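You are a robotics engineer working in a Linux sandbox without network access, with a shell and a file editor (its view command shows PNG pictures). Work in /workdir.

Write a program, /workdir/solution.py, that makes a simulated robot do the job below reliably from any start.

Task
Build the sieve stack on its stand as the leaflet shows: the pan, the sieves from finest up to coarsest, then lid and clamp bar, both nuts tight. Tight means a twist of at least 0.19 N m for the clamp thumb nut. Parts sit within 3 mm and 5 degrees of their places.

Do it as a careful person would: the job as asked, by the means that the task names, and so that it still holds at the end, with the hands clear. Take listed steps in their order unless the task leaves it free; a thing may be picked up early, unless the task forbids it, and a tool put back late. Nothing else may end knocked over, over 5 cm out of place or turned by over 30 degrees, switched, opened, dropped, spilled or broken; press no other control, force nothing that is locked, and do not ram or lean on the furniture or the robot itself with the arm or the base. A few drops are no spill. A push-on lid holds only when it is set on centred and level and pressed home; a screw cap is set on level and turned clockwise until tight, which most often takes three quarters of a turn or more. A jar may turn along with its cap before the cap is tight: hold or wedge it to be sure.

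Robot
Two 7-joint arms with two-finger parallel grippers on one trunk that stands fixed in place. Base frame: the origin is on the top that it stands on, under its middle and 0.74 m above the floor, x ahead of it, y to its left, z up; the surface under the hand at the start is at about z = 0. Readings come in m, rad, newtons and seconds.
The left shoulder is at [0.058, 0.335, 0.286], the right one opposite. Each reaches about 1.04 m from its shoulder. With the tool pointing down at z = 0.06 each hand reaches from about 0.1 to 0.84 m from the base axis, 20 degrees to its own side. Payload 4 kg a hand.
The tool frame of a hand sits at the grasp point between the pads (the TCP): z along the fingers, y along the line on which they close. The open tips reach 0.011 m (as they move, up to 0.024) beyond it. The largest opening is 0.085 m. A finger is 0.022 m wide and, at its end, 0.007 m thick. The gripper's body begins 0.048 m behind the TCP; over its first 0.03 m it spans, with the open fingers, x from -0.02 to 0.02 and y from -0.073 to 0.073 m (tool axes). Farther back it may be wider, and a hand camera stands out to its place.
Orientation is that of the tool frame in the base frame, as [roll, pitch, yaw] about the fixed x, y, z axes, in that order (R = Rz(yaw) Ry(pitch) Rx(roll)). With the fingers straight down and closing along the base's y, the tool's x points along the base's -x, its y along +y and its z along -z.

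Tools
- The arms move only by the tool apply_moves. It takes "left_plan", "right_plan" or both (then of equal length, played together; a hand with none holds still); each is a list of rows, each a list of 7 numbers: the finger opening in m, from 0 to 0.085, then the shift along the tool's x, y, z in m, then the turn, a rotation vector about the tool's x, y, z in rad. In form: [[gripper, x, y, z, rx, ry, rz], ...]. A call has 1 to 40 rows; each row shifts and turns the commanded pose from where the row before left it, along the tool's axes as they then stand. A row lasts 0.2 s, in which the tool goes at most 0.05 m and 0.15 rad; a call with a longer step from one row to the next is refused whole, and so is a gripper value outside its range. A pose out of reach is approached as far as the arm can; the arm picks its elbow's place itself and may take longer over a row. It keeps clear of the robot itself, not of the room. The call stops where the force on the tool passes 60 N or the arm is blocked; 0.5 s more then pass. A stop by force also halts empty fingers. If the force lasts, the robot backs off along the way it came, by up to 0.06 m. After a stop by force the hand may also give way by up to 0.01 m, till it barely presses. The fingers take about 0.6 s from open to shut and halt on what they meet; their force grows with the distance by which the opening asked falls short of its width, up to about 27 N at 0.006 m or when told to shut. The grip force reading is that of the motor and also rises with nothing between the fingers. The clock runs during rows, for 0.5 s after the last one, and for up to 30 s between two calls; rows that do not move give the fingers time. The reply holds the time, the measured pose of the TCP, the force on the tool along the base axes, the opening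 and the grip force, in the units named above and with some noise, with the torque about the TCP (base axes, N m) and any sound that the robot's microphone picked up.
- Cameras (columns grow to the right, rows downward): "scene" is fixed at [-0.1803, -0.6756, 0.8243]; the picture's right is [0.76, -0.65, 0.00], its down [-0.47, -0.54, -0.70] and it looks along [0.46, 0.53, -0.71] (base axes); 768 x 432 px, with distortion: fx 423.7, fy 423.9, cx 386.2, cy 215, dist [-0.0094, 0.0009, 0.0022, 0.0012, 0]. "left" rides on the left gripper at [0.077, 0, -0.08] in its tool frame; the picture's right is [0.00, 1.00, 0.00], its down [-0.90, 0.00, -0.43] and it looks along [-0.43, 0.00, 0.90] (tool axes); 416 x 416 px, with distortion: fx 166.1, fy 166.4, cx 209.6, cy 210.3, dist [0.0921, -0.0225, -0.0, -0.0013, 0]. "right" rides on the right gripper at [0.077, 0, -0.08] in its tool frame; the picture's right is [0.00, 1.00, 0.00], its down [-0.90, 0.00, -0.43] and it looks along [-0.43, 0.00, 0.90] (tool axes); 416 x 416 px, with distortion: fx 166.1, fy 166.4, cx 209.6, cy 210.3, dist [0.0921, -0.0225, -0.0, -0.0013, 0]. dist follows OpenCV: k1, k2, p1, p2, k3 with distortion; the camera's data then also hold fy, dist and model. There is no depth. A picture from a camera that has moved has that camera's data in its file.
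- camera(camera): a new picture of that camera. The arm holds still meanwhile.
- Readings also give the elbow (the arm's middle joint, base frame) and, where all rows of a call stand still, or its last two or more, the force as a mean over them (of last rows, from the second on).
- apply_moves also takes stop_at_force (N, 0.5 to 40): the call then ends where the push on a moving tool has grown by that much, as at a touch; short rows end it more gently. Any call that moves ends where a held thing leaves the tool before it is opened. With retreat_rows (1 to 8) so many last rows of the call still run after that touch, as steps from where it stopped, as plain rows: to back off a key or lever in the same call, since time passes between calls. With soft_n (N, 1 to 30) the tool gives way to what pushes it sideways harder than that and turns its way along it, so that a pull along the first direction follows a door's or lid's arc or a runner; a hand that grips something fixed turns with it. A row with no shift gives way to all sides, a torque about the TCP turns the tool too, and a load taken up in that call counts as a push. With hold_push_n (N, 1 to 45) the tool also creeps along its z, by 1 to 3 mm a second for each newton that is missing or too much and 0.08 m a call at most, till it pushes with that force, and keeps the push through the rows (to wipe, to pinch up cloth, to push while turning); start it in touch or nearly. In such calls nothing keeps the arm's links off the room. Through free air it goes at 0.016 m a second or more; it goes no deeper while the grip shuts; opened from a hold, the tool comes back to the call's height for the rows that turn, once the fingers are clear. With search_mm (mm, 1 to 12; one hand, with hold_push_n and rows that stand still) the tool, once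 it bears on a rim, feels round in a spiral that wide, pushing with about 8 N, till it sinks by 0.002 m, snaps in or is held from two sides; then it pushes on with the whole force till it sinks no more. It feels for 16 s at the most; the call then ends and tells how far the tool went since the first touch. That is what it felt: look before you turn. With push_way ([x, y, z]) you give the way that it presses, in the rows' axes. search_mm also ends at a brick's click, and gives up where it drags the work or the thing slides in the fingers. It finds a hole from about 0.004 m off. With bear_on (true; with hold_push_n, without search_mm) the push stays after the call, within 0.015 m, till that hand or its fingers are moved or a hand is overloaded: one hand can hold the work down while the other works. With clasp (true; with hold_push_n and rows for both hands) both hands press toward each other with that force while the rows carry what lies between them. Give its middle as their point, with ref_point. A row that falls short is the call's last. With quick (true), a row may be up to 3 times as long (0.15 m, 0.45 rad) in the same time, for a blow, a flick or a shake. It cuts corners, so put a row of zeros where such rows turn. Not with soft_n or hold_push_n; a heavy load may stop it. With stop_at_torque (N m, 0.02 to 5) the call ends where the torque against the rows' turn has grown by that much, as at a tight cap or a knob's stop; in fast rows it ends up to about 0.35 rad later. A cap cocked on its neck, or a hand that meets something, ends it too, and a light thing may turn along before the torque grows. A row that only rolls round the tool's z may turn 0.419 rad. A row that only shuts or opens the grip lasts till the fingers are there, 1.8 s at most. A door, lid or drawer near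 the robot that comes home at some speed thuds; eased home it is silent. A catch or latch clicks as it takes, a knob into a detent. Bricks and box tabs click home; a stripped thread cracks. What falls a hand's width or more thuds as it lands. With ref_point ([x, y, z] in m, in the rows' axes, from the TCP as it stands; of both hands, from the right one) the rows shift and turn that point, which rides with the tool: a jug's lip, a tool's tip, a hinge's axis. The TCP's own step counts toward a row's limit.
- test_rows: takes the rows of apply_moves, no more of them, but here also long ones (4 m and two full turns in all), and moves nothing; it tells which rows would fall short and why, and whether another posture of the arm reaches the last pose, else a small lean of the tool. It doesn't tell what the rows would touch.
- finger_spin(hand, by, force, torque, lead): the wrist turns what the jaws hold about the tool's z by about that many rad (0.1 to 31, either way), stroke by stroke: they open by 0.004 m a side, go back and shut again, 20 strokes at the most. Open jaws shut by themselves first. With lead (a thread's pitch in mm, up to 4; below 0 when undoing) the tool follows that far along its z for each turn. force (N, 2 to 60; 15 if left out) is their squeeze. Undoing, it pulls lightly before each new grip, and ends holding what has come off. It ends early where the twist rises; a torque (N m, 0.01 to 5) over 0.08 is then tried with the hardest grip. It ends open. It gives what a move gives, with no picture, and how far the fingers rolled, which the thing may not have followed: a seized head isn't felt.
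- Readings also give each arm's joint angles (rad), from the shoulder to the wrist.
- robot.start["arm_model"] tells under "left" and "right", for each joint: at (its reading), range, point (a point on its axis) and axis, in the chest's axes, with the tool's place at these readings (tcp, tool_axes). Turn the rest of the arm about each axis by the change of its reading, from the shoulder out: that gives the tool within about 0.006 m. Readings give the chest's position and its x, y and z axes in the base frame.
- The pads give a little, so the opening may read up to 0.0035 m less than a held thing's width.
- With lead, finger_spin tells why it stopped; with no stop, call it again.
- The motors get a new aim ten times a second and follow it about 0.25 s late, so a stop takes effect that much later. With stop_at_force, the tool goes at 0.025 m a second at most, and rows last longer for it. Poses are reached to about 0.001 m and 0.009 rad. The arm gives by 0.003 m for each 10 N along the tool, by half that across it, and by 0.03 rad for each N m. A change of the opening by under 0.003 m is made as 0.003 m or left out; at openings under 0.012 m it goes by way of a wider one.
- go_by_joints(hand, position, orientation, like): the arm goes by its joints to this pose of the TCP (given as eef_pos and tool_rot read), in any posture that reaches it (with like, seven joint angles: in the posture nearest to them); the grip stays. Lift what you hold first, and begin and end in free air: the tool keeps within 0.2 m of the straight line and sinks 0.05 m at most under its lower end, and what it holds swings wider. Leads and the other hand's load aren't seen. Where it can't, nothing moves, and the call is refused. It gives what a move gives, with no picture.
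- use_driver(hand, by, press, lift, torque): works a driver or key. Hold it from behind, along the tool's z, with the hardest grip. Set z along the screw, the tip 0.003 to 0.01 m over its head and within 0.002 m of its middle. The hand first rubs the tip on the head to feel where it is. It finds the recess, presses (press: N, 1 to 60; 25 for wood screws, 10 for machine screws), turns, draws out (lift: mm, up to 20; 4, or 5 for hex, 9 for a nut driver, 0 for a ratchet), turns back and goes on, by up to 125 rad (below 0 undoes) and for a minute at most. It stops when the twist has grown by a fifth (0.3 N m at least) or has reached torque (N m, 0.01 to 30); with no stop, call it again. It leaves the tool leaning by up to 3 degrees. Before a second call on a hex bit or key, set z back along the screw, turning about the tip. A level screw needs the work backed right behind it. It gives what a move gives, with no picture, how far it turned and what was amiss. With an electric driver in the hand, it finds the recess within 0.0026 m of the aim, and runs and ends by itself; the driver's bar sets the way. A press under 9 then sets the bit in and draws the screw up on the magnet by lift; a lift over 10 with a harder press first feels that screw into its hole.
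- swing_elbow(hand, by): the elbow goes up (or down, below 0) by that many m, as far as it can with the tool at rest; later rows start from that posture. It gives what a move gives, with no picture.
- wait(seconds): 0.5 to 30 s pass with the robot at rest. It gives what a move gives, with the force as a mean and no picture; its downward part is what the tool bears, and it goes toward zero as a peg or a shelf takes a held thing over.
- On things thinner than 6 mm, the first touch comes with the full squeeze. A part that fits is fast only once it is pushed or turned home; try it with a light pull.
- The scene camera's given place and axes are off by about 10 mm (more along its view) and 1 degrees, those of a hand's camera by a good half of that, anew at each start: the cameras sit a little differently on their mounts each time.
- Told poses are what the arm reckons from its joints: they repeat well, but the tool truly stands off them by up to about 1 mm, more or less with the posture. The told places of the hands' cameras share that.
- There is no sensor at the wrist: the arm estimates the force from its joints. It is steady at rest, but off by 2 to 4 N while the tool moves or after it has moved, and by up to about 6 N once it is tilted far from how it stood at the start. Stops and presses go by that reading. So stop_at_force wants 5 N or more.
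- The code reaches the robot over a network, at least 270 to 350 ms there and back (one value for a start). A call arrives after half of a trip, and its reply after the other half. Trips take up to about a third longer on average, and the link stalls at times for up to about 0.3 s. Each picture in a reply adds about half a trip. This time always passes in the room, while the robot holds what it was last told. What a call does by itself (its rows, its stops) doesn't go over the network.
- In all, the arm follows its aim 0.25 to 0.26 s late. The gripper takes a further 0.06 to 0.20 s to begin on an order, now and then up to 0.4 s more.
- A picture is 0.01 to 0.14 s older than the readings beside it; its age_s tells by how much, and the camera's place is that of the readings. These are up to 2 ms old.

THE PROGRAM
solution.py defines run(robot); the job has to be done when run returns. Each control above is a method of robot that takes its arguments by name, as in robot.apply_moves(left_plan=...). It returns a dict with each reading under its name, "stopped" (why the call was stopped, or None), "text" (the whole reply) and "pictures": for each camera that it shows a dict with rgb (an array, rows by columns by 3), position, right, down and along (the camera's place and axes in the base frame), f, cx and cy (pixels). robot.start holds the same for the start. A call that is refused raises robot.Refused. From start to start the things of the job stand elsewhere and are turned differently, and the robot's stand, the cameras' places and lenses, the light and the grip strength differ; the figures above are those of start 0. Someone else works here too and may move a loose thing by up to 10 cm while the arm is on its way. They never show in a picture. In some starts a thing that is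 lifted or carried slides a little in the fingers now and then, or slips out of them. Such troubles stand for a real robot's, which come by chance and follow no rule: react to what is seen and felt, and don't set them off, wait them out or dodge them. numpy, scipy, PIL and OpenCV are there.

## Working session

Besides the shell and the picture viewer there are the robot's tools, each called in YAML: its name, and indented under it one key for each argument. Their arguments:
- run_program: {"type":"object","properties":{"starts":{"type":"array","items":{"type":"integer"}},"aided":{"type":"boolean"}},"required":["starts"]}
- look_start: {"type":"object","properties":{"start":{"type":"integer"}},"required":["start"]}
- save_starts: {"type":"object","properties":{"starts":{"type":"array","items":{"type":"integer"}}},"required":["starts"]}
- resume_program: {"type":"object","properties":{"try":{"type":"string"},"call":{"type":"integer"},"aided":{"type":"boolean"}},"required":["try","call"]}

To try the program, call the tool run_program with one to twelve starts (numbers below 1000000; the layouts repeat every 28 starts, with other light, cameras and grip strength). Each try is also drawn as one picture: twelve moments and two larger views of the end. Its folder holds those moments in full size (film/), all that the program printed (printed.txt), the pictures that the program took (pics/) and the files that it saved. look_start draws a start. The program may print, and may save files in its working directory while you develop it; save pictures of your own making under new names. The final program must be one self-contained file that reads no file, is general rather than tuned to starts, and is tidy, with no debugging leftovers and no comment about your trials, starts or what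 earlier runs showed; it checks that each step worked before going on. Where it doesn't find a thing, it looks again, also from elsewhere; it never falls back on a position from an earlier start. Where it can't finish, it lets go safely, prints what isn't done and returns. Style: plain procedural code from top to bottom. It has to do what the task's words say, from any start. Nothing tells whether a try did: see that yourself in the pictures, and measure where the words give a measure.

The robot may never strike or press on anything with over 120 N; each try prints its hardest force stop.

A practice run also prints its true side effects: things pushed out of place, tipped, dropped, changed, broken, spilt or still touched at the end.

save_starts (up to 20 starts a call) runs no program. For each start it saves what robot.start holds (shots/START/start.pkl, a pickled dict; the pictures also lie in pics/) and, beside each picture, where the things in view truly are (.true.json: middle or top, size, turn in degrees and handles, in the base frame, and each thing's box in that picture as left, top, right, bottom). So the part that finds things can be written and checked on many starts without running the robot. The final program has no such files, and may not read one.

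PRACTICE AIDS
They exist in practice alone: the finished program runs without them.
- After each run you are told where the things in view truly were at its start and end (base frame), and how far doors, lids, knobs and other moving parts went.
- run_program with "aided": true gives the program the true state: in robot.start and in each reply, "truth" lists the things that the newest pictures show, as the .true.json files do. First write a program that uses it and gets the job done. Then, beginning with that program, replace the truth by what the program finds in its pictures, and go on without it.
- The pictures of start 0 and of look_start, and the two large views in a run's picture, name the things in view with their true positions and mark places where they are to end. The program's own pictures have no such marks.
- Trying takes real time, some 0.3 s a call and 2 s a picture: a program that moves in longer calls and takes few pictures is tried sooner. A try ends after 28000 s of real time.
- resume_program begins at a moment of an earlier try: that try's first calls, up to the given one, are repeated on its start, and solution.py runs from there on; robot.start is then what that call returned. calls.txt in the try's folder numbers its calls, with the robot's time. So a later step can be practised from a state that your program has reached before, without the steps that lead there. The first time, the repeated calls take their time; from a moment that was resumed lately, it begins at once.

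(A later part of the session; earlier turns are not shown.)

```bash
cd /workdir && cat dev/p5_task.py
```

```text
# ------------------------------------------------------------------ taking a part

def track(view, name):
    """Corrects the place of a part on the table from a close picture; raises if it isn't there."""
    thing = things[name]
    pos, axes, match, _ = fit(view, thing["kind"], thing["pos"], turn(2, thing["yaw"]),
                              level_play(0.005, 0.04 * (thing["kind"] == "bar")))
    if match < 0.55 or norm(pos - thing["pos"]) > 0.015:
        raise RuntimeError(f"the {name} isn't where it was seen")
    thing.update(pos=pos, yaw=yaw_of(axes))


def check_identity(view, name):
    """Makes sure from close up that a ring is the right one, and sets the names right if it isn't."""
    misfits = dict(zip(ROUND, round_misfits(view, table_pixels(view), things[name]["pos"])))
    best = min(RINGS[len(state["placed"]):], key=misfits.get)
    if misfits[name] > misfits[best] + 0.3:
        things[name], things[best] = things[best], things[name]
        raise RuntimeError(f"what was taken for the {name} is the {best}")


def pick_up(name, way):
    hand, thing = way["hand"], things[name]
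    kind, yaw = thing["kind"], way["yaw"] - thing["yaw"]
    park(HANDS[hand == "left"])
    set_fingers(hand, GRIP[kind][2])
    travel(hand, way["joints"])
    state["low"] = hand
    for height in (0.028, 0):
        view = take_picture(hand)
        track(view, name)
        if kind == "ring" and height:
            check_identity(view, name)
        pos, rot = grip_pose(kind, thing["pos"], thing["yaw"] + yaw, way["side"], way["lean"])
        if not height:
            move(hand, pos + 0.026 * UP, rot)
        if move(hand, pos + height * UP, rot, step=0.02 if height else 0.005, **({} if height else {"stop_at_force": 8})):
            raise RuntimeError(f"the fingers met something over the {name}")
    width = set_fingers(hand, 0.0)
    if abs(width - GRIP[kind][3]) > 0.003:
        raise RuntimeError(f"the fingers shut to {width:.4f} m on the {name}")
    view = take_picture(hand)
    track(view, name)
    pos, rot = view["tool"]
    state["held"] = dict(way, name=name, kind=kind, width=width, offset=(thing["pos"] - pos) @ rot,
                         axes=rot.T @ turn(2, thing["yaw"]))
    del things[name]
    rise(hand, HOVER)
    state["low"] = None


def check_grip(view):
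    """Measures how the held part now lies in the fingers."""
    held, (pos, rot) = state["held"], view["tool"]
    play = np.diag([0.003, 0.0004, 0.003, 0.015, 0.06, 0.01 * (held["kind"] == "bar")])
    play = play[play.any(1)]
    part, axes, match, _ = fit(view, held["kind"], pos + rot @ held["offset"], rot @ held["axes"],
                               np.hstack([play[:, :3] @ rot.T, play[:, 3:] @ rot.T]))
    if match < 0.4:
        raise RuntimeError(f"the {held['name']} doesn't show where it should in the fingers")
    edges = EDGES[held["kind"]][0][:, :3]
    moved = project(view, part + edges @ axes.T) - project(view, pos + (held["offset"] + edges @ held["axes"].T) @ rot.T)
    if np.percentile(norm(moved), 75) > 1.5:
        held.update(offset=(part - pos) @ rot, axes=rot.T @ axes)


# ------------------------------------------------------------------ putting it down

def level_pose(way, pos):
    """Tool pose that has the held part level at pos."""
    held = state["held"]
    rot = pointing_down(way["yaw"], way["lean"])
    rot = Rotation.align_vectors([UP], [rot @ held["axes"][:, 2]])[0].as_matrix() @ rot
    if held["kind"] == "bar":
        rot = turn(2, wrap(way["yaw"] - yaw_of(rot @ held["axes"]), np.pi)) @ rot
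    return pos - rot @ held["offset"], rot


def held_place():
    pos, rot = tool_pose(state["held"]["hand"])
    return pos + rot @ state["held"]["offset"]


def lower(way, pos, step=0.002, force=6):
    """Lowers the held part toward pos till it touches. Returns whether it did."""
    return bool(move(way["hand"], *level_pose(way, pos), step=step, stop_at_force=force))


def let_go():
    held, pos = state["held"], held_place()
    things[held["name"]] = dict(kind=held["kind"], pos=pos, yaw=yaw_of(tool_pose(held["hand"])[1] @ held["axes"]))
    state["held"] = None
    set_fingers(held["hand"], GRIP[held["kind"]][2])


def free_spots(kind):
    """Bare places on the table with room for a part, those near the stand first."""
    places = level_points(GRID[::16, ::16].reshape(-1, 2), 0.01).astype(float)
    room = np.minimum(prism_distance(places, prisms()).min(1),
                      np.minimum(map_value(state["to_tall"], places), -map_value(state["to_table"], places) - 0.03))
    places = places[room > sum(OUTLINE[kind][:3:2]) + 0.025] * [1, 1, 0]
    return places[np.argsort(norm(places - things["stand"]["pos"]))]


def resting_ways(hand, name, spot):
    return [dict(way, spot=spot) for way in approaches(hand, name, spot, ALL_ROUND, HOVER, [])]


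def set_down(way):
    """Sets the held part on the free spot of way."""
    hand, name = way["hand"], state["held"]["name"]
    travel(hand, way["joints"])
    state["low"] = hand
    check_grip(take_picture(hand))
    move(hand, *level_pose(way, way["spot"] + 0.035 * UP))
    lower(way, way["spot"] - 0.008 * UP, 0.003)
    let_go()
    things[name]["pos"][2] = 0
    rise(hand, HOVER)
    state["low"] = None


def put_back():
    """Sets the held part down on the nearest free spot."""
    held = state["held"]
    spots = free_spots(held["kind"])
    for spot in spots[np.argsort(norm(spots - held_place()))][:40]:
        pairs = pair_up([held], resting_ways(held["hand"], held["name"], spot))
        if pairs:
            return set_down(pairs[0][1])
    raise RuntimeError(f"no place to set the {held['name']} down")


def hand_over(name, picks, puts):
    """Moves a part to a spot on the table from which one hand can both take it and seat it."""
    thing = things[name]
    for spot in free_spots(thing["kind"])[:60]:
        pairs = pair_up(picks, [way for hand in {pick["hand"] for pick in picks} for way in resting_ways(hand, name, spot)])
        if pairs:
            things[name] = dict(thing, pos=spot, yaw=pairs[0][1]["yaw"])
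            onward = pair_up([way for hand in HANDS for way in pickings(hand, name)], puts)
            things[name] = thing
            if onward:
                pick_up(name, pairs[0][0])
                return set_down(pairs[0][1])
    raise RuntimeError(f"no way to bring the {name} to the stand")


# ------------------------------------------------------------------ building the stack

def look_down_on(way, point, height):
    """A picture of point from above, with the arm standing much as it does in way."""
    hand = way["hand"]
    for yaws, lean in (([way["yaw"]], way["lean"]), (ALL_ROUND, way["lean"]), (ALL_ROUND, 0)):
        options = np.vstack([postures_over(hand, point, height, yaws, lean, (sight, 0)) for sight in (0.03, -0.12)])
        if len(options):
            travel(hand, nearest(options, way["joints"]))
            return take_picture(hand)
    raise RuntimeError("no free view of the stand")


def shift_stand(shift):
    for name in ["stand"] + state["placed"]:
        things[name]["pos"] = things[name]["pos"] + shift * [1, 1, 0]


def find_top(view):
    """The middle of the uppermost rim on the stand, as this picture shows it."""
    top = things[([name for name in state["placed"] if name in ROUND] or ["stand"])[-1]]
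    for shift in (0.004, 0.04):
        pos, axes, match, _ = fit(view, top["kind"], top["pos"], turn(2, top["yaw"]),
                                  level_play(shift, 0.03 * (top["kind"] == "stand")))
        if match > 0.55:
            if norm(pos - top["pos"]) > 0.003 or top["kind"] == "stand":
                shift_stand(pos - top["pos"])
            if top["kind"] == "stand":
                top["yaw"] = yaw_of(axes)
            return pos
    raise RuntimeError("the top of the stack doesn't show where it should")


def find_rod(way, index):
    """The place of a rod, measured on its tip from straight above."""
    rod = rod_places()[index]
    view = look_down_on(way, rod + ROD_TOP * UP, 0.285)
    pos, _, match, _ = fit(view, "rod", rod, np.eye(3), level_play(0.002))
    if match < 0.5:
        raise RuntimeError("a rod doesn't show where it should")
    return pos, view


def measure_rods(way):
    park(HANDS[way["hand"] == "left"])
    first, second = (find_rod(way, index)[0] for index in (0, 1))
    if abs(norm(first - second) - 2 * ROD_SPAN) > 0.002:
        raise RuntimeError("the rods weren't measured well")
    things["stand"].update(pos=(first + second) / 2, yaw=np.arctan2(*(first - second)[1::-1]))


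def rests_at(view, name, seat):
    """Whether the picture shows the part level and at its seat."""
    thing = things[name]
    pos, axes, match, _ = fit(view, thing["kind"], seat, turn(2, thing["yaw"]), np.diag([0.002, 0.002, 0.002, 0.03, 0.03, 0.005]))
    thing["pos"] = np.r_[pos[:2], seat[2]]
    return match > 0.5 and norm(pos - seat) < 0.003 and axes[2, 2] > np.cos(0.04)


def seat_round(name, way):
    """Nests the held pan, sieve or lid on top of the stack."""
    hand, seat = way["hand"], seat_of(name)
    view = look_down_on(way, seat, forward(hand, way["joints"])[2][2])
    rim = find_top(view)
    check_grip(view)
    inward = things["stand"]["pos"][:2] - rim[:2]
    seat[:2] = rim[:2] + inward * min(0.5, 0.0005 / (norm(inward) + 1e-9))
    travel(hand, way["joints"])
    state["low"] = hand
    move(hand, *level_pose(way, seat + way["top"] * UP))
    if lower(way, seat + 0.013 * UP, 0.01, 10):
        raise RuntimeError(f"the {name} met something on its way down")
    for offset in SEARCH:
        check_grip(take_picture(hand))
        settle(hand, *level_pose(way, seat + 0.0015 * offset + 0.013 * UP))
        lower(way, seat + 0.0015 * offset - 0.004 * UP)
        if held_place()[2] < seat[2] + 0.0025:
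            break
        rise(hand, 0.008)
    else:
        raise RuntimeError(f"the {name} doesn't go in")
    let_go()
    if not rests_at(take_picture(hand), name, seat):
        raise RuntimeError(f"the {name} doesn't sit right")


def seat_bar(way):
    """Threads the held bar on both rods and lays it on the lid."""
    hand, seat = way["hand"], seat_of("bar")
    tips = np.r_[seat[:2], ROD_TOP]
    way = dict(way, yaw=way["yaw"] + wrap(things["stand"]["yaw"] - way["yaw"], np.pi))
    travel(hand, way["joints"])
    state["low"] = hand
    move(hand, *level_pose(way, tips + 0.015 * UP))
    for offset in SEARCH:
        check_grip(take_picture(hand))
        settle(hand, *level_pose(way, tips + 0.001 * offset + 0.005 * UP))
        before = state["held"]["axes"]
        blocked = lower(way, tips + 0.001 * offset - 0.007 * UP)
        check_grip(take_picture(hand))
        if not blocked and before[:, 2] @ state["held"]["axes"][:, 2] > np.cos(0.03):
            break
        rise(hand, 0.015)
    else:
        raise RuntimeError("the bar doesn't go over the rods")
    lower(way, seat + 0.001 * offset - 0.004 * UP, force=9)
    if held_place()[2] > seat[2] + 0.0025:
        raise RuntimeError("the bar sticks on the rods")
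    let_go()
    if not rests_at(take_picture(hand), "bar", seat):
        raise RuntimeError("the bar doesn't sit right")


def seat_nut(name, way):
    """Sets the held nut on its rod, down to the start of the thread."""
    hand = way["hand"]
    rod, view = find_rod(way, NUTS.index(name))
    check_grip(view)
    tip = rod + ROD_TOP * UP
    travel(hand, way["joints"])
    state["low"] = hand
    move(hand, *level_pose(way, tip + 0.006 * UP))
    for offset in SEARCH:
        check_grip(take_picture(hand))
        settle(hand, *level_pose(way, tip + 0.001 * offset + 0.004 * UP))
        lower(way, tip + 0.001 * offset - 0.018 * UP)
        if held_place()[2] < ROD_TOP - 0.007:
            break
        rise(hand, 0.006)
    else:
        raise RuntimeError(f"the {name} doesn't go over its rod")
    let_go()


SEARCH = np.vstack([np.zeros(3), np.zeros(3), circle(1, 0, 6)[:, :3], circle(1.8, 0, 8)[:, :3]])


def withdraw():
    """Lifts a hand that is down among the parts straight up into the open."""
    hand = state["low"]
    if hand:
        pos = tool_pose(hand)[0]
        at_stand = prism_distance(pos * [1, 1, 0], prisms(ORDER)[:1])[0] < 0.01
        rise(hand, max((0.3 if at_stand else 0.11) - pos[2], 0.01))
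        state["low"] = None


def install(name):
    """One go at bringing a part from the table to its seat."""
    for _ in range(2):
        picks = [way for hand in HANDS for way in pickings(hand, name)]
        puts = [way for hand in HANDS for way in placings(hand, name)]
        pairs = pair_up(picks, puts)
        if pairs:
            break
        hand_over(name, picks, puts)
    else:
        raise RuntimeError(f"no way to bring the {name} to the stand")
    pick, put = pairs[0]
    if name == "bar":
        measure_rods(put)
    pick_up(name, pick)
    if name == "bar":
        seat_bar(put)
    elif name in NUTS:
        seat_nut(name, put)
    else:
        seat_round(name, put)
    state["placed"].append(name)
    withdraw()


def recover(name):
    """After a mishap: frees the hands and finds the part again."""
    held = state["held"]
    around = things[name]["pos"] if name in things else held_place() if held else things["stand"]["pos"]
    if held and reading(held["hand"], "gripper_width") > 0.4 * held["width"]:
        withdraw()
        return put_back()
    state["held"] = None
    if state["low"]:
        set_fingers(state["low"], GRIP[kind_of(name)][2])
    withdraw()
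    find_again(name, around)


def with_retries(step, name):
    for _ in range(8):
        try:
            return step(name)
        except RuntimeError as trouble:
            print(f"{trouble}; trying again")
        recover(name)
    raise RuntimeError(f"gave up on the {name}")


# ------------------------------------------------------------------ clamping

PITCH = 0.00125
TIGHT = 0.3  # N m, with a reserve over the 0.19 asked for


def over_nut(name):
    """Brings an open hand upright round a nut that sits on its rod. Returns the hand."""
    nut = things[name]
    ways = [way for hand in HANDS for way in approaches(hand, name, nut["pos"], ALL_ROUND, 0.045, state["placed"] + ["rods"])
            if way["lean"] == 0 and abs(way["joints"][6]) < 0.6]
    if not ways:
        raise RuntimeError(f"no way to turn the {name}")
    way = min(ways, key=lambda one: one["cost"] + norm((one["joints"] - reading(one["hand"], "joint angles")) * JOINT_COST))
    hand = way["hand"]
    park(HANDS[hand == "left"])
    set_fingers(hand, GRIP["nut"][2])
    view = look_down_on(way, nut["pos"] + NUT_TOP * UP, 0.295)
    pos, _, match, _ = fit(view, "nut", nut["pos"], np.eye(3), level_play(0.002, height=0.003))
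    if match < 0.4:
        raise RuntimeError(f"the {name} doesn't show on its rod")
    nut["pos"][:2] = pos[:2]
    travel(hand, way["joints"])
    state["low"] = hand
    return hand


def screw_down(name, gap):
    """Turns a nut till it is gap above the bar, or with no gap till it is tight."""
    nut, hand = things[name], over_nut(name)
    bar_top = seat_of(name)[2]
    for _ in range(8):
        move(hand, nut["pos"] + (GRIP["nut"][0] + 0.0015) * UP, step=0.01, stop_at_force=8)
        angle = 12.0 if not gap else min(2 * np.pi * (nut["pos"][2] - bar_top - gap) / PITCH, 12.0)
        if angle < 1:
            break
        stop = command("finger_spin", hand=hand, by=angle, torque=TIGHT, lead=1000 * PITCH)
        nut["pos"][2] -= PITCH * state["reading"]["fingers rolled"] / (2 * np.pi)
        if stop:
            break
    withdraw()
    return stop


def clamp():
    screw_down(NUTS[0], 0.001)
    for name in (NUTS[1], NUTS[0], NUTS[1]):
        screw_down(name, 0)


# ------------------------------------------------------------------ the job

def begin(robot):
    things.clear()
    state.update(robot=robot, reading=robot.start, held=None, low=None, placed=[], mount={}, table_tone={},
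                 opening={hand: 0.085 for hand in HANDS}, correction={hand: np.zeros(6) for hand in HANDS})
    for layer, kind in (("bare", bool), ("footprint", bool), ("looks", int)):
        state[layer] = np.zeros(GRID.shape[:2], kind)
    for hand in HANDS:
        centres, radii = arm_spheres(hand, posture(hand), hand_spheres(0.085))
        for centre, radius in zip([SHOULDER[hand], *centres], [0.06, *radii]):
            state["footprint"] |= norm(GRID - centre[:2].astype(np.float32)) < radius


def get_bearings():
    """Maps the table, calibrates both hand cameras, and goes over the pictures again with them."""
    views = survey()
    for hand in HANDS:
        calibrate(hand)
    state["bare"][:] = False
    for view in views:
        add_to_map(view)
    identify([one for view in views for one in sightings(view)])
    update_map()


def run(robot):
    begin(robot)
    try:
        get_bearings()
        for name in ORDER:
            with_retries(install, name)
        clamp()
    except RuntimeError as trouble:
        print(f"Stopped: {trouble}. Not done: {', '.join(ORDER[len(state['placed']):] + ['tightening'])}.")
    withdraw()
```

```bash
cd /workdir && cat runs/013_start19/log.txt | cut -c1-220 | head -230
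```

```text
  133.6 #44 survey 14 views cpu 14.9
  175.3 #64 mount_from 0.28 [-0.0021  0.0019 -0.002   0.0069  0.0017 -0.0064] cpu 0.7
  228.2 #87 mount_from 0.28 [-0.0024  0.003  -0.0067 -0.0068  0.003  -0.0012] cpu 0.6
  228.2 #87 get_bearings pan [ 0.415 -0.494] e1; purple [0.258 0.179] e1; yellow [ 0.4   -0.326] e0; blue [0.292 0.315] e0; orange [ 0.119 -0.131] e2; black [0.469 0.33 ] e1; green [ 0.208 -0.328] e2; white [0.39  0.176]
  250.2 #92    fit track ring d [ 0.7 -1.   0. ] r [0. 0. 0.] m 0.90 seen 0.88 err [ 1.4 -1.1 -0.5] tilt 0
  252.2 #94    fit track ring d [-0.1  0.2  0. ] r [0. 0. 0.] m 0.89 seen 0.77 err [ 1.3 -0.9 -0.5] tilt 0
  257.3 #98    fit track ring d [-1.6 -1.2  0. ] r [0. 0. 0.] m 0.88 seen 0.58 err [ 0.7 -1.1 -0.5] tilt 0
  259.4 #99 pick_up pan right lean 0.0 w 0.0044 off [0.0006 0.0517 0.0361] q [-0.3   0.47  0.    2.    0.    0.67  0.04] cpu 0.3
  267.3 #104    fit find_top stand d [-0.7  1.1  0. ] r [0.    0.    0.024] m 0.79 seen 1.00 err [ 0.6  0.8 -0. ] tilt 0
  267.3 #104    fit check_grip ring d [-0.4 -0.3 -0.2] r [-0.005 -0.008  0.   ] m 0.89 seen 0.58 err [0.4 0.  1.2] tilt 0
  280.9 #107 lower False at [0.4186 0.0013 0.0262] - aim [-0.  -0.6 -0.8] F [ 0.5 -1.9  1.8] cpu 0.0
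  280.9 #108    fit check_grip ring d [-0.4  0.   0.1] r [-0.002 -0.012  0.   ] m 0.91 seen 0.58 err [0.6 0.4 0. ] tilt 0
  284.8 #111 settle [-0.16  0.21 -0.07] [ 0.0044 -0.0044  0.0031] cpu 0.0
  287.6 #112    touch
  287.6 #112 lower True at [0.419  0.0024 0.0144] - aim [0.4 0.5 4.4] F [ 0.6 -1.3  1.4] cpu 0.0
  289.1 #114    fit rests_at ring d [-0.7 -0.3  1.3] r [-0.004 -0.002 -0.001] m 0.93 seen 0.74 err [-0.1  0.6  0.8] tilt 0
  292.4 #115 install DONE pan cpu 1.0
  298.0 #118    fit track ring d [-0.8  2.5  0. ] r [0. 0. 0.] m 0.89 seen 0.88 err [-1.2  1.2 -0.5] tilt 0
  300.0 #120    fit track ring d [0.  0.2 0. ] r [0. 0. 0.] m 0.85 seen 0.77 err [-1.1  1.4 -0.5] tilt 0
  305.2 #124    fit track ring d [-1.4  0.2  0. ] r [0. 0. 0.] m 0.89 seen 0.60 err [-0.6  1.6 -0.5] tilt 0
  307.3 #125 pick_up purple right lean 0.0 w 0.0053 off [ 0.0006 -0.053   0.0352] q [ 1.11  0.71 -0.    1.5   0.    0.93 -0.33] cpu 0.2
  312.6 #128    fit find_top ring d [0.5 0.6 0. ] r [0. 0. 0.] m 0.86 seen 1.00 err [ 0.4  1.2 -0.5] tilt 0
  312.6 #128    fit check_grip ring d [0.  0.1 0.2] r [ 0.011 -0.001 -0.   ] m 0.92 seen 0.53 err [-0.7  0.1 -0.3] tilt 0
  325.7 #131 lower False at [0.4174 0.0025 0.0462] - aim [-1.1  0.5 -0.8] F [ 0.8 -1.   0.2] cpu 0.0
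  325.7 #132    fit check_grip ring d [-0.   0.2  0.1] r [0.009 0.001 0.   ] m 0.92 seen 0.60 err [-0.3  0.5  0.3] tilt 0
  327.3 #133 settle [0.22 0.05 0.19] [ 0.0011 -0.0008 -0.0021] cpu 0.0
  330.2 #134    touch
  330.2 #134 lower True at [0.419  0.0024 0.0342] - aim [0.5 0.4 4.2] F [-0.9 -2.2  1.5] cpu 0.0
  331.4 #136    fit rests_at ring d [ 1.6 -0.6  1.3] r [ 0.001 -0.005 -0.001] m 0.90 seen 0.73 err [0.  0.4 0.8] tilt 0
  334.6 #137 install DONE purple cpu 1.0
  343.6 #143    fit track ring d [0.2 0.2 0. ] r [0. 0. 0.] m 0.96 seen 0.90 err [ 0.4 -0.1 -0.5] tilt 0
  345.6 #145    fit track ring d [-0.2 -0.3  0. ] r [0. 0. 0.] m 0.96 seen 0.77 err [ 0.2 -0.4 -0.5] tilt 0
  350.8 #149    fit track ring d [-0.4  0.6  0. ] r [0. 0. 0.] m 0.96 seen 0.60 err [ 0.8  0.2 -0.5] tilt 0
  352.8 #150 pick_up yellow right lean 0.0 w 0.0036 off [ 0.0007 -0.0524  0.0353] q [-0.06  0.47 -0.    2.    0.    0.67  1.1 ] cpu 0.3
  360.0 #155    fit find_top ring d [-0.2  3.3  0. ] r [0. 0. 0.] m 0.91 seen 1.00 err [-0.1  3.7 -0.5] tilt 0
  360.0 #155    fit check_grip ring d [-0.   0.1 -0.1] r [ 0.001 -0.001 -0.   ] m 0.96 seen 0.53 err [-0.7  0.9 -0.2] tilt 0
  372.2 #158 lower False at [0.4201 0.0035 0.067 ] - aim [ 0.7 -1.4 -0. ] F [ 1.6 -1.6  0.9] cpu 0.0
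  372.2 #159    fit check_grip ring d [ 0.   0.2 -0.2] r [-0.002 -0.002  0.   ] m 0.96 seen 0.60 err [0.2 0.3 0.4] tilt 0
  376.2 #162 settle [ 0.17 -0.75 -0.03] [-0.0037 -0.0003  0.0079] cpu 0.0
  378.9 #163    touch
  378.9 #163 lower True at [0.419  0.0052 0.0547] - aim [-0.5  0.3  4.7] F [ 0.7 -2.5  1.5] cpu 0.0
  380.2 #165    fit rests_at ring d [ 0.5 -0.6  1.1] r [ 0.002 -0.004  0.002] m 0.96 seen 0.73 err [-0.1  1.2  0.6] tilt 0
  383.2 #166 install DONE yellow cpu 1.1
  389.5 #170    fit track ring d [-0.7  1.3  0. ] r [0. 0. 0.] m 0.88 seen 0.90 err [-0.7  1.4 -0.5] tilt 0
  391.6 #172    fit track ring d [-0.6  0.2  0. ] r [0. 0. 0.] m 0.83 seen 0.77 err [-1.3  1.6 -0.5] tilt 0
  396.7 #176    fit track ring d [-1.8  0.4  0. ] r [0. 0. 0.] m 0.88 seen 0.60 err [-1.1  1.  -0.5] tilt 0
  398.7 #177 pick_up blue right lean 0.0 w 0.0053 off [ 0.0003 -0.0533  0.0361] q [ 1.15  1.08 -0.    0.71  0.    1.35 -0.1 ] cpu 0.3
  404.0 #180    fit find_top ring d [0.1 0.3 0. ] r [0. 0. 0.] m 0.97 seen 1.00 err [ 0.   1.6 -0.5] tilt 0
  404.0 #180    fit check_grip ring d [-0.1  0.1  0.4] r [ 0.009 -0.006  0.   ] m 0.94 seen 0.53 err [-1.   0.1 -0.7] tilt 0
  415.2 #183 lower False at [0.4196 0.0037 0.0874] - aim [-0.  -1.1  0.4] F [ 0.  -2.3 -0.2] cpu 0.0
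  415.2 #184    fit check_grip ring d [-0.1  0.3  0.3] r [ 0.005 -0.008  0.   ] m 0.93 seen 0.60 err [-1.2  0.8 -0.7] tilt 0
  418.9 #187 settle [-0.01  0.82  0.07] [0.0021 0.0037 0.0049] cpu 0.0
  421.8 #188    touch
  421.8 #188 lower True at [0.4196 0.0044 0.074 ] - aim [ 0.  -0.3  4. ] F [-1.5 -2.2  0.6] cpu 0.0
  423.3 #190    fit rests_at ring d [ 2.  -1.2  1.3] r [-0.003 -0.006  0.004] m 0.92 seen 0.73 err [0.5 0.6 0.8] tilt 0
  426.1 #191 install DONE blue cpu 1.0
  437.7 #196    fit track ring d [1. 2. 0.] r [0. 0. 0.] m 0.94 seen 0.88 err [-0.2  0.5 -0.5] tilt 0
  439.8 #198    fit track ring d [-0.4 -0.1  0. ] r [0. 0. 0.] m 0.93 seen 0.78 err [-0.6  0.4 -0.5] tilt 0
  445.0 #202    fit track ring d [-1.1  0.   0. ] r [0. 0. 0.] m 0.95 seen 0.58 err [-0.7  1.4 -0.5] tilt 0
  447.1 #203 pick_up orange right lean 0.0 w 0.0048 off [0.0006 0.051  0.0357] q [ 1.24  0.26 -0.    2.39 -0.    0.49 -1.76] cpu 0.3
  460.2 #207    fit find_top ring d [-0.   0.2  0. ] r [0. 0. 0.] m 0.96 seen 1.00 err [ 0.6  0.7 -0.5] tilt 0
  460.2 #207    fit check_grip ring d [-0.2 -0.  -0.1] r [ 0.002 -0.004  0.   ] m 0.93 seen 0.58 err [0.3 0.7 1.2] tilt 1
  470.4 #210 lower False at [0.4215 0.003  0.1077] - aim [ 0.4 -0.9  0.7] F [ 1.7 -0.4  1.1] cpu 0.0
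  470.4 #211    fit check_grip ring d [-0.3 -0.  -0.2] r [ 0.003 -0.007  0.   ] m 0.94 seen 0.58 err [-0.1  0.   1.4] tilt 0
  474.2 #214 settle [ 0.51 -0.05 -0.24] [-0.0057  0.0013 -0.0031] cpu 0.0
  476.9 #215    touch
  476.9 #215 lower True at [0.4212 0.0041 0.0946] - aim [0.1 0.1 4.6] F [ 3.2 -0.9  2. ] cpu 0.0
  478.4 #217    fit rests_at ring d [-0.  -1.2  1.4] r [-0.003  0.001  0.004] m 0.93 seen 0.74 err [0.1 0.8 0.9] tilt 0
  481.2 #218 install DONE orange cpu 1.0
  490.0 #222    fit track ring d [-0.5  2.   0. ] r [0. 0. 0.] m 0.82 seen 0.78 err [-0.1  1.4 -0.5] tilt 0
  492.1 #224    fit track ring d [-0.4 -0.1  0. ] r [0. 0. 0.] m 0.79 seen 0.75 err [-0.5  1.3 -0.5] tilt 0
  497.3 #228    fit track ring d [-1.2  0.5  0. ] r [0. 0. 0.] m 0.81 seen 0.61 err [-0.6  1.8 -0.5] tilt 0
  499.4 #229 pick_up black right lean 0.2 w 0.0053 off [-0.0034 -0.0536  0.0374] q [ 0.99  1.15 -0.    0.56  0.1   1.25 -0.49] cpu 0.3
  509.7 #234    fit find_top ring d [ 0.7 -0.   0. ] r [0. 0. 0.] m 0.95 seen 1.00 err [ 0.8  0.8 -0.5] tilt 0
  509.7 #234    fit check_grip ring d [ 0.1  0.4 -0.5] r [ 0.01  -0.012  0.   ] m 0.82 seen 0.54 err [-1.1 -0.2  0. ] tilt 0
  519.4 #237 lower False at [0.4211 0.0034 0.1265] - aim [-0.2  0.3 -0.5] F [ 1.2 -2.5 -0.2] cpu 0.0
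  519.4 #238    fit check_grip ring d [-0.1  0.4 -0.5] r [ 0.007 -0.018 -0.001] m 0.88 seen 0.60 err [-0.4  0.3  0.2] tilt 0
  523.2 #241 settle [ 0.67 -0.29 -0.2 ] [-0.0002 -0.0087 -0.0038] cpu 0.0
  526.2 #242    touch
  526.2 #242 lower True at [0.421  0.003  0.1139] - aim [-0.4 -0.1  3.9] F [-0.1 -0.9  1.2] cpu 0.0
  527.6 #244    fit rests_at ring d [ 1.7 -0.6  1.5] r [-0.001 -0.012  0.005] m 0.88 seen 0.72 err [0.9 0.5 1. ] tilt 0
  530.2 #245 install DONE black cpu 1.1
  538.8 #250    fit track ring d [ 0.7 -1.3  0. ] r [0. 0. 0.] m 0.85 seen 1.00 err [ 1.6  0.3 -0.5] tilt 0
  541.0 #252    fit track ring d [-0.2  0.3  0. ] r [0. 0. 0.] m 0.82 seen 0.87 err [ 1.4  0.6 -0.5] tilt 0
  546.1 #256    fit track ring d [-0.6 -0.6  0. ] r [0. 0. 0.] m 0.81 seen 0.57 err [ 0.8 -0.9 -0.5] tilt 0
  548.1 #257 pick_up green right lean -0.4 w 0.0053 off [0.0091 0.0513 0.0378] q [ 0.07  0.37 -0.    2.34 -0.17  0.82 -0.19] cpu 0.2
  556.8 #262    fit find_top ring d [-0.7  0.1  0. ] r [0. 0. 0.] m 0.78 seen 1.00 err [ 0.4  0.6 -0.5] tilt 0
  556.8 #262    fit check_grip ring d [ 0.3 -0.  -1.1] r [-0.017  0.013  0.   ] m 0.85 seen 0.58 err [-0.3  1.5  0.6] tilt 0
  565.6 #265 lower False at [0.4223 0.0036 0.1465] - aim [ 0.3  0.7 -0.5] F [ 1.1 -1.9  1.4] cpu 0.0
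  565.6 #266    fit check_grip ring d [-0.5 -0.1  0.3] r [-0.012 -0.006 -0.   ] m 0.88 seen 0.58 err [-0.8  0.4  1.3] tilt 0
  569.3 #269 settle [-0.09 -0.38  0.44] [-0.0004 -0.0056 -0.0016] cpu 0.0
  572.0 #270    touch
  572.0 #270 lower True at [0.4213 0.0025 0.1348] - aim [-0.7 -0.4  4.8] F [-0.6 -2.6  2.8] cpu 0.0
  573.2 #272    fit rests_at ring d [-0.2 -0.9  0.8] r [ 0.003 -0.004  0.007] m 0.82 seen 0.74 err [-0.3  0.9  0.3] tilt 0
  575.8 #273 install DONE green cpu 0.9
  583.3 #278    fit track ring d [-0.3  2.3  0. ] r [0. 0. 0.] m 0.96 seen 0.89 err [-0.2  0.2 -0.5] tilt 0
  585.3 #280    fit track ring d [-0.3  0.2  0. ] r [0. 0. 0.] m 0.92 seen 0.78 err [-0.6  0.4 -0.5] tilt 0
  590.2 #284    fit track ring d [-1.7 -0.1  0. ] r [0. 0. 0.] m 0.92 seen 0.60 err [-1.3  0.4 -0.5] tilt 0
  592.2 #285 pick_up white right lean 0.0 w 0.0044 off [ 0.0004 -0.0531  0.0365] q [ 0.94  0.97 -0.    0.95  0.    1.22  0.89] cpu 0.2
  599.5 #290    fit find_top ring d [ 0.8 -0.4  0. ] r [0. 0. 0.] m 0.94 seen 1.00 err [ 0.5  0.6 -0.5] tilt 0
  599.5 #290    fit check_grip ring d [-0.3  0.   0.2] r [ 0.007 -0.009 -0.   ] m 0.93 seen 0.52 err [-0.8  0.2 -0.4] tilt 1
  607.7 #293 lower False at [0.4226 0.0022 0.1668] - aim [ 0.5  0.3 -0.2] F [ 1.8 -1.8  0.9] cpu 0.0
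  607.7 #294    fit check_grip ring d [-0.5 -0.2  0.5] r [ 0.008 -0.011  0.   ] m 0.93 seen 0.60 err [-1.6  0.6 -0.3] tilt 0
  611.5 #297 settle [ 0.14  0.96 -0.08] [ 0.0008 -0.0026  0.0019] cpu 0.0
  614.4 #298    touch
  614.4 #298 lower True at [0.4222 0.0024 0.154 ] - aim [0.  0.4 4. ] F [-0.4 -2.5 -0.3] cpu 0.0
  616.0 #300    fit rests_at ring d [ 1.1 -0.8  0.9] r [-0.002 -0.    -0.006] m 0.90 seen 0.73 err [0.3 0.2 1.4] tilt 0
  618.3 #301 install DONE white cpu 1.0
  626.0 #306    fit track ring d [0.5 0.3 0. ] r [0. 0. 0.] m 0.89 seen 0.89 err [ 1.1  0.9 -0.5] tilt 0
  628.0 #308    fit track ring d [-0.1  0.4  0. ] r [0. 0. 0.] m 0.90 seen 0.77 err [ 1.   1.3 -0.5] tilt 0
  633.2 #312    fit track ring d [-1.2  0.5  0. ] r [0. 0. 0.] m 0.86 seen 0.60 err [ 0.8  0.7 -0.5] tilt 0
  635.2 #313 pick_up red right lean 0.0 w 0.0053 off [ 0.0006 -0.0529  0.0354] q [ 0.25  0.4  -0.    2.13  0.    0.61 -0.25] cpu 0.3
  642.4 #317    fit find_top ring d [0.3 0.4 0. ] r [0. 0. 0.] m 0.98 seen 1.00 err [0.6 0.6 0.5] tilt 0
  642.4 #317    fit check_grip ring d [-0.   0.3  0.3] r [-0.002 -0.001  0.   ] m 0.91 seen 0.51 err [-0.1  0.3  0.3] tilt 0
  649.6 #320 lower False at [0.4239 0.0013 0.1859] - aim [ 0.7 -0.6 -1.1] F [ 0.5 -1.7  1.1] cpu 0.0
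  649.6 #321    fit check_grip ring d [0.1 0.5 0.1] r [-0.002  0.003 -0.   ] m 0.91 seen 0.60 err [-0.5  0.9  0.2] tilt 1
  653.3 #324 settle [ 0.02  0.14 -0.47] [-0.0001  0.0062 -0.0001] cpu 0.0
  656.2 #325    touch
  656.2 #325 lower True at [0.4232 0.0017 0.1744] - aim [ 0.  -0.1  4.4] F [ 1.9 -2.5  2.6] cpu 0.0
  657.6 #327    fit rests_at ring d [ 1.  -1.1  1.4] r [ 0.004 -0.005  0.001] m 0.93 seen 0.73 err [0.1 0.7 1.9] tilt 0
  659.8 #328 install DONE red cpu 1.0
  666.0 #332    fit track lid d [-1.3  1.6  0. ] r [0. 0. 0.] m 0.97 seen 0.70 err [-0.4  0.4  0. ] tilt 0
  668.8 #334    fit track lid d [-0.1 -0.2  0. ] r [0. 0. 0.] m 0.94 seen 0.72 err [-0.5  0.2  0. ] tilt 0
  673.9 #338    fit track lid d [-0.7  0.5  0. ] r [0. 0. 0.] m 0.92 seen 0.65 err [-0.2  0.7  0. ] tilt 0
  676.1 #339 pick_up lid right lean 0.4 w 0.0216 off [-0.0077 -0.0008  0.0378] q [ 1.27  1.17 -0.    0.58 -0.02  0.99  0.04] cpu 0.2
  682.9 #343    fit find_top ring d [0.1 0.3 0. ] r [0. 0. 0.] m 0.71 seen 1.00 err [0.3 1.1 0.5] tilt 0
  682.9 #343    fit check_grip lid d [ 0.3 -0.1 -1.5] r [0.007 0.005 0.   ] m 0.90 seen 0.64 err [-0.2  0.1  1.2] tilt 1
  689.5 #346 lower False at [0.4239 0.002  0.2068] - aim [ 0.   0.6 -0.2] F [ 0.8 -2.7  0.3] cpu 0.0
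  689.5 #347    fit check_grip lid d [ 0.2 -0.1 -1.2] r [-0.012 -0.01   0.001] m 0.97 seen 0.65 err [0.1 0.9 0.6] tilt 0
  693.2 #350 settle [-0.08  1.13 -0.19] [ 0.0066  0.0029 -0.0022] cpu 0.0
  696.0 #351    touch
  696.0 #351 lower True at [0.4241 0.0017 0.1939] - aim [0.3 0.3 3.9] F [-0.9 -4.5  1.7] cpu 0.0
  697.3 #353    fit rests_at lid d [-0.4 -1.   1.1] r [ 0.009 -0.025  0.001] m 0.96 seen 0.73 err [-1.   0.2  1.1] tilt 0
  699.5 #354 install DONE lid cpu 0.7
  702.6 #356    fit find_rod rod d [-0.3 -3.7  0. ] r [0. 0. 0.] m 0.84 seen 1.00 err [0.3 0.5 0. ] tilt 0
  705.1 #358    fit find_rod rod d [-0.4 -1.9  0. ] r [0. 0. 0.] m 0.77 seen 1.00 err [-0.1  2.2  0. ] tilt 0
  713.8 #363    fit track bar d [-0.4  1.7  0. ] r [ 0.     0.    -0.003] m 0.98 seen 1.00 err [0.3 1.3 0. ] tilt 0
  715.9 #365    fit track bar d [-0.1  0.1  0. ] r [ 0.     0.    -0.001] m 0.97 seen 1.00 err [ 0.1  1.4 -0. ] tilt 0
  721.6 #369    fit track bar d [-0.6  0.2  0. ] r [ 0.  0. -0.] m 0.93 seen 0.58 err [-0.4  1.6 -0. ] tilt 0
  723.6 #370 pick_up bar right lean 0.0 w 0.0359 off [ 0.0012 -0.0006  0.025 ] q [1.06 0.48 0.   2.03 0.   0.63 0.5 ] cpu 0.2
  730.7 #375    fit check_grip bar d [-0.2 -0.1 -1.7] r [-0.004 -0.     0.001] m 0.91 seen 0.58 err [0.1 0.9 2.3] tilt 0
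  734.6 #378 settle [-0.37 -0.77  0.72] [ 0.0029 -0.0052 -0.0012] cpu 0.0
  736.9 #379 lower False at [0.4182 0.0024 0.228 ] - aim [0.1 0.1 1. ] F [-1.4 -1.5  2.2] cpu 0.0
  736.9 #380    fit check_grip bar d [0.1 0.  0.2] r [0.004 0.001 0.001] m 0.93 seen 0.58 err [0.2 0.6 1.8] tilt 1
  739.1 #381    touch
  739.1 #381 lower True at [0.4181 0.0024 0.2279] - aim [-0.   0.  27.9] F [-1.6 -1.7 -0.1] cpu 0.0
  739.1 #381 install RAISED the bar sticks on the rods
  739.1 #381 PRINT the bar sticks on the rods; trying again
  747.5 #386    fit check_grip bar d [-0.  -0.   0.1] r [ 0.01  -0.001  0.   ] m 0.93 seen 0.58 err [-0.   0.5  2.1] tilt 0
  753.1 #388    touch
  753.1 #388 lower True at [0.6205 0.0808 0.0024] - aim [ 0.5  0.8 10.4] F [ 0.7 -1.1 -0.8] cpu 0.0
  761.8 #393    fit find_rod rod d [ 1.5 -0.3  0. ] r [0. 0. 0.] m 0.90 seen 1.00 err [1.8 1.1 0. ] tilt 0
  764.4 #395    fit find_rod rod d [0.2 0.6 0. ] r [0. 0. 0.] m 0.85 seen 1.00 err [0. 2. 0.] tilt 0
  774.7 #400    fit track bar d [-1.1 -1.7  0. ] r [ 0.  0. -0.] m 0.98 seen 1.00 err [ 0.4  0.1 -0. ] tilt 0
  776.9 #402    fit track bar d [-1.  -0.5  0. ] r [0. 0. 0.] m 0.89 seen 1.00 err [-0.5 -0.3 -0. ] tilt 0
  782.1 #406    fit track bar d [1.3 1.3 0. ] r [0.    0.    0.002] m 0.84 seen 0.58 err [ 0.8  1.  -0. ] tilt 0
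  784.1 #407 pick_up bar right lean 0.0 w 0.0359 off [ 0.0029 -0.0005  0.0249] q [ 0.63  1.15  0.    0.58 -0.    1.41 -0.11] cpu 0.3
  792.8 #412    fit check_grip bar d [-0.3 -0.3 -2.1] r [0.015 0.001 0.002] m 0.89 seen 0.58 err [0.1 0.2 2.3] tilt 0
  796.8 #415 settle [ 0.24  0.58 -0.06] [-0.0007 -0.0002 -0.0008] cpu 0.0
  798.9 #416 lower False at [0.4189 0.0026 0.2279] - aim [-0.   0.1  0.9] F [-0.8 -2.6  0.7] cpu 0.0
  798.9 #417    fit check_grip bar d [ 0.  -0.   0.1] r [-0.003 -0.003  0.001] m 0.93 seen 0.58 err [-0.   0.5  1.7] tilt 1
  801.2 #418    touch
  801.2 #418 lower True at [0.4189 0.0023 0.2279] - aim [ 0.  -0.2 27.9] F [-0.3 -3.5 -0.4] cpu 0.0
  801.2 #418 install RAISED the bar sticks on the rods
  801.2 #418 PRINT the bar sticks on the rods; trying again
  810.8 #424    fit check_grip bar d [-0. -0. -0.] r [-0.006 -0.001  0.002] m 0.93 seen 0.58 err [0.7 1.  1.8] tilt 0
  816.3 #426    touch
  816.3 #426 lower True at [0.6199 0.08   0.0027] - aim [-0.1  0.  10.7] F [ 0.5 -1.6  0.4] cpu 0.0
  825.0 #431    fit find_rod rod d [-0.4 -1.   0. ] r [0. 0. 0.] m 0.84 seen 1.00 err [1.4 0.5 0. ] tilt 0
  827.7 #433    fit find_rod rod d [-0.   0.4  0. ] r [0. 0. 0.] m 0.81 seen 1.00 err [0.  1.9 0. ] tilt 0
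  838.0 #438    fit track bar d [-1.  -1.5  0. ] r [ 0.     0.    -0.001] m 0.98 seen 1.00 err [-0.1  0.6  0. ] tilt 0
  840.0 #440    fit track bar d [-1.1 -0.7  0. ] r [0. 0. 0.] m 0.87 seen 1.00 err [-1.2 -0.1  0. ] tilt 0
  845.1 #444    fit track bar d [1.9 1.1 0. ] r [0.    0.    0.001] m 0.85 seen 0.58 err [ 0.6  1.  -0. ] tilt 0
  847.3 #445 pick_up bar right lean 0.0 w 0.0359 off [ 0.0029 -0.0006  0.0248] q [ 0.63  1.15  0.    0.59 -0.    1.4  -0.11] cpu 0.2
  857.5 #451    fit check_grip bar d [-0.4 -0.1 -2.1] r [-0.     0.001  0.   ] m 0.90 seen 0.58 err [0.3 0.6 1.8] tilt 0
  861.6 #454 settle [-0.26 -0.21 -0.94] [ 0.0051 -0.0016  0.0012] cpu 0.0
  863.6 #455 lower False at [0.4187 0.0026 0.2282] - aim [-0.   0.3  1.2] F [ 0.3 -3.1  0.4] cpu 0.0
  863.6 #456    fit check_grip bar d [ 0.  -0.1  0.2] r [ 0.009 -0.002  0.   ] m 0.92 seen 0.58 err [-0.2  0.5  1.8] tilt 0
  865.9 #457    touch
  865.9 #457 lower True at [0.4187 0.0023 0.2281] - aim [-0.   0.1 28.1] F [ 0.5 -3.2 -1.2] cpu 0.0
  865.9 #457 install RAISED the bar sticks on the rods
  865.9 #457 PRINT the bar sticks on the rods; trying again
  875.6 #462    fit check_grip bar d [-0.  -0.1  0.1] r [0.002 0.001 0.001] m 0.93 seen 0.58 err [ 0.1 -0.1  2. ] tilt 0
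  881.2 #464    touch
  881.2 #464 lower True at [0.6198 0.0797 0.0025] - aim [-0.2 -0.3 10.5] F [ 2.1 -2.   2.4] cpu 0.0
  889.6 #469    fit find_rod rod d [0.6 0.  0. ] r [0. 0. 0.] m 0.93 seen 1.00 err [1.9 1.2 0. ] tilt 0
  892.3 #471    fit find_rod rod d [-0.1  1.   0. ] r [0. 0. 0.] m 0.74 seen 1.00 err [-0.1  2.2  0. ] tilt 0
  902.6 #476    fit track bar d [-0.5 -1.3  0. ] r [ 0.  0. -0.] m 0.97 seen 1.00 err [ 0.2  0.4 -0. ] tilt 0
  904.7 #478    fit track bar d [-1.  -0.5  0. ] r [0. 0. 0.] m 0.88 seen 1.00 err [-0.8 -0.1  0. ] tilt 0
  910.3 #482    fit track bar d [1.5 0.7 0. ] r [0.    0.    0.001] m 0.88 seen 0.58 err [ 0.8  0.6 -0. ] tilt 0
  912.5 #483 pick_up bar right lean 0.0 w 0.0359 off [ 0.0023 -0.0005  0.0254] q [ 0.63  1.15 -0.    0.59  0.    1.4  -0.11] cpu 0.2
  922.6 #489    fit check_grip bar d [-0.3 -0.2 -2. ] r [-0.001  0.002  0.003] m 0.92 seen 0.58 err [-0.3  0.5  1.6] tilt 0
  926.5 #492 settle [-0.28 -0.56 -0.04] [-0.0028  0.      0.0017] cpu 0.0
  928.5 #493 lower False at [0.4182 0.0028 0.2281] - aim [-0.7  0.1  1.1] F [ 1.  -2.4  2. ] cpu 0.0
  928.5 #494    fit check_grip bar d [0.  0.1 0. ] r [-0.009 -0.004  0.   ] m 0.94 seen 0.58 err [0.4 1.  1.9] tilt 1
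  930.9 #495    touch
  930.9 #495 lower True at [0.4182 0.0029 0.228 ] - aim [-0.8  0.2 28. ] F [ 2.3 -1.6 -1.3] cpu 0.0
  930.9 #495 install RAISED the bar sticks on the rods
  930.9 #495 PRINT the bar sticks on the rods; trying again
  941.4 #501    fit check_grip bar d [ 0.  -0.1 -0.1] r [ 0.004 -0.006  0.   ] m 0.93 seen 0.58 err [-0.3  0.4  2.5] tilt 0
  947.0 #503    touch
  947.0 #503 lower True at [0.6203 0.0809 0.0023] - aim [ 0.3  0.9 10.3] F [ 0.8 -1.3 -0.5] cpu 0.0
  955.6 #508    fit find_rod rod d [-0.5 -0.3  0. ] r [0. 0. 0.] m 0.90 seen 1.00 err [1.4 1.4 0. ] tilt 0
  958.3 #510    fit find_rod rod d [0.1 0.3 0. ] r [0. 0. 0.] m 0.81 seen 1.00 err [-0.1  2.1  0. ] tilt 0
  968.5 #515    fit track bar d [-0.4 -1.2  0. ] r [ 0.     0.    -0.001] m 0.97 seen 1.00 err [-0.1  0.7  0. ] tilt 0
  970.6 #517    fit track bar d [-1.4 -0.9  0. ] r [0. 0. 0.] m 0.87 seen 1.00 err [-1.6 -0.1 -0. ] tilt 0
  975.7 #521    fit track bar d [1.8 1.  0. ] r [ 0.  0. -0.] m 0.84 seen 0.60 err [ 1.3  0.9 -0. ] tilt 0
  977.9 #522 pick_up bar right lean 0.0 w 0.0359 off [ 0.0032 -0.0005  0.0257] q [ 0.63  1.15  0.    0.58 -0.    1.41 -0.1 ] cpu 0.3
  988.2 #527    fit check_grip bar d [-0.4 -0.3 -2.3] r [ 0.008 -0.002  0.004] m 0.90 seen 0.58 err [-0.1  0.5  1.4] tilt 0
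  992.2 #530 settle [-0.3   0.42  0.41] [-0.0053 -0.0031  0.0002] cpu 0.0
  994.5 #531 lower False at [0.4188 0.0031 0.2283] - aim [0.1 0.4 1.3] F [ 0.1 -1.9  2.3] cpu 0.0
  994.5 #532    fit check_grip bar d [0.  0.1 0.3] r [ 0.     0.005 -0.001] m 0.94 seen 0.58 err [-0.  -0.2  2. ] tilt 1
  996.8 #533    touch
  996.8 #533 lower True at [0.4186 0.0031 0.2283] - aim [-0.1  0.4 28.3] F [ 0.3 -2.1 -0.2] cpu 0.0
  996.8 #533 install RAISED the bar sticks on the rods
  996.8 #533 PRINT the bar sticks on the rods; trying again
 1006.4 #539    fit check_grip bar d [0.  0.  0.1] r [ 0.01   0.003 -0.001] m 0.93 seen 0.58 err [ 1.  -0.1  2.6] tilt 0
 1011.9 #541    touch
 1011.9 #541 lower True at [0.6193 0.0799 0.0029] - aim [-0.7 -0.1 10.9] F [ 0.8 -3.5 -1.9] cpu 0.0
 1020.7 #546    fit find_rod rod d [ 0.1 -0.3  0. ] r [0. 0. 0.] m 0.95 seen 1.00 err [1.5 1.4 0. ] tilt 0
 1023.4 #548    fit find_rod rod d [0.2 0.6 0. ] r [0. 0. 0.] m 0.83 seen 1.00 err [0.1 2.3 0. ] tilt 0
 1031.8 #553    fit track bar d [-0.3 -0.8  0. ] r [ 0.     0.    -0.002] m 0.97 seen 1.00 err [ 0.   1.1 -0. ] tilt 0
 1033.8 #555    fit track bar d [-1.  -0.6  0. ] r [ 0.  0. -0.] m 0.89 seen 1.00 err [-0.9  0.5 -0. ] tilt 0
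 1039.5 #559    fit track bar d [1.1 1.3 0. ] r [0.    0.    0.002] m 0.85 seen 0.58 err [ 1.2  0.8 -0. ] tilt 0
 1041.7 #560 pick_up bar right lean 0.0 w 0.0359 off [ 0.0024 -0.0006  0.0247] q [ 0.63  1.15  0.    0.59 -0.    1.4  -0.11] cpu 0.2
 1051.5 #566    fit check_grip bar d [-0.3 -0.2 -2.1] r [0.005 0.002 0.001] m 0.90 seen 0.58 err [-0.5  0.7  1.9] tilt 0
 1055.5 #569 settle [-0.01 -0.42 -0.68] [-0.0028  0.0067  0.0055] cpu 0.0
 1057.5 #570 lower False at [0.4186 0.0031 0.2279] - aim [-0.2  0.2  0.9] F [ 0.2 -1.2  1.8] cpu 0.0
 1057.5 #571    fit check_grip bar d [-0.  -0.1  0.1] r [ 0.002 -0.001  0.001] m 0.93 seen 0.58 err [-0.4 -0.   1.4] tilt 0
 1059.9 #572    touch
```

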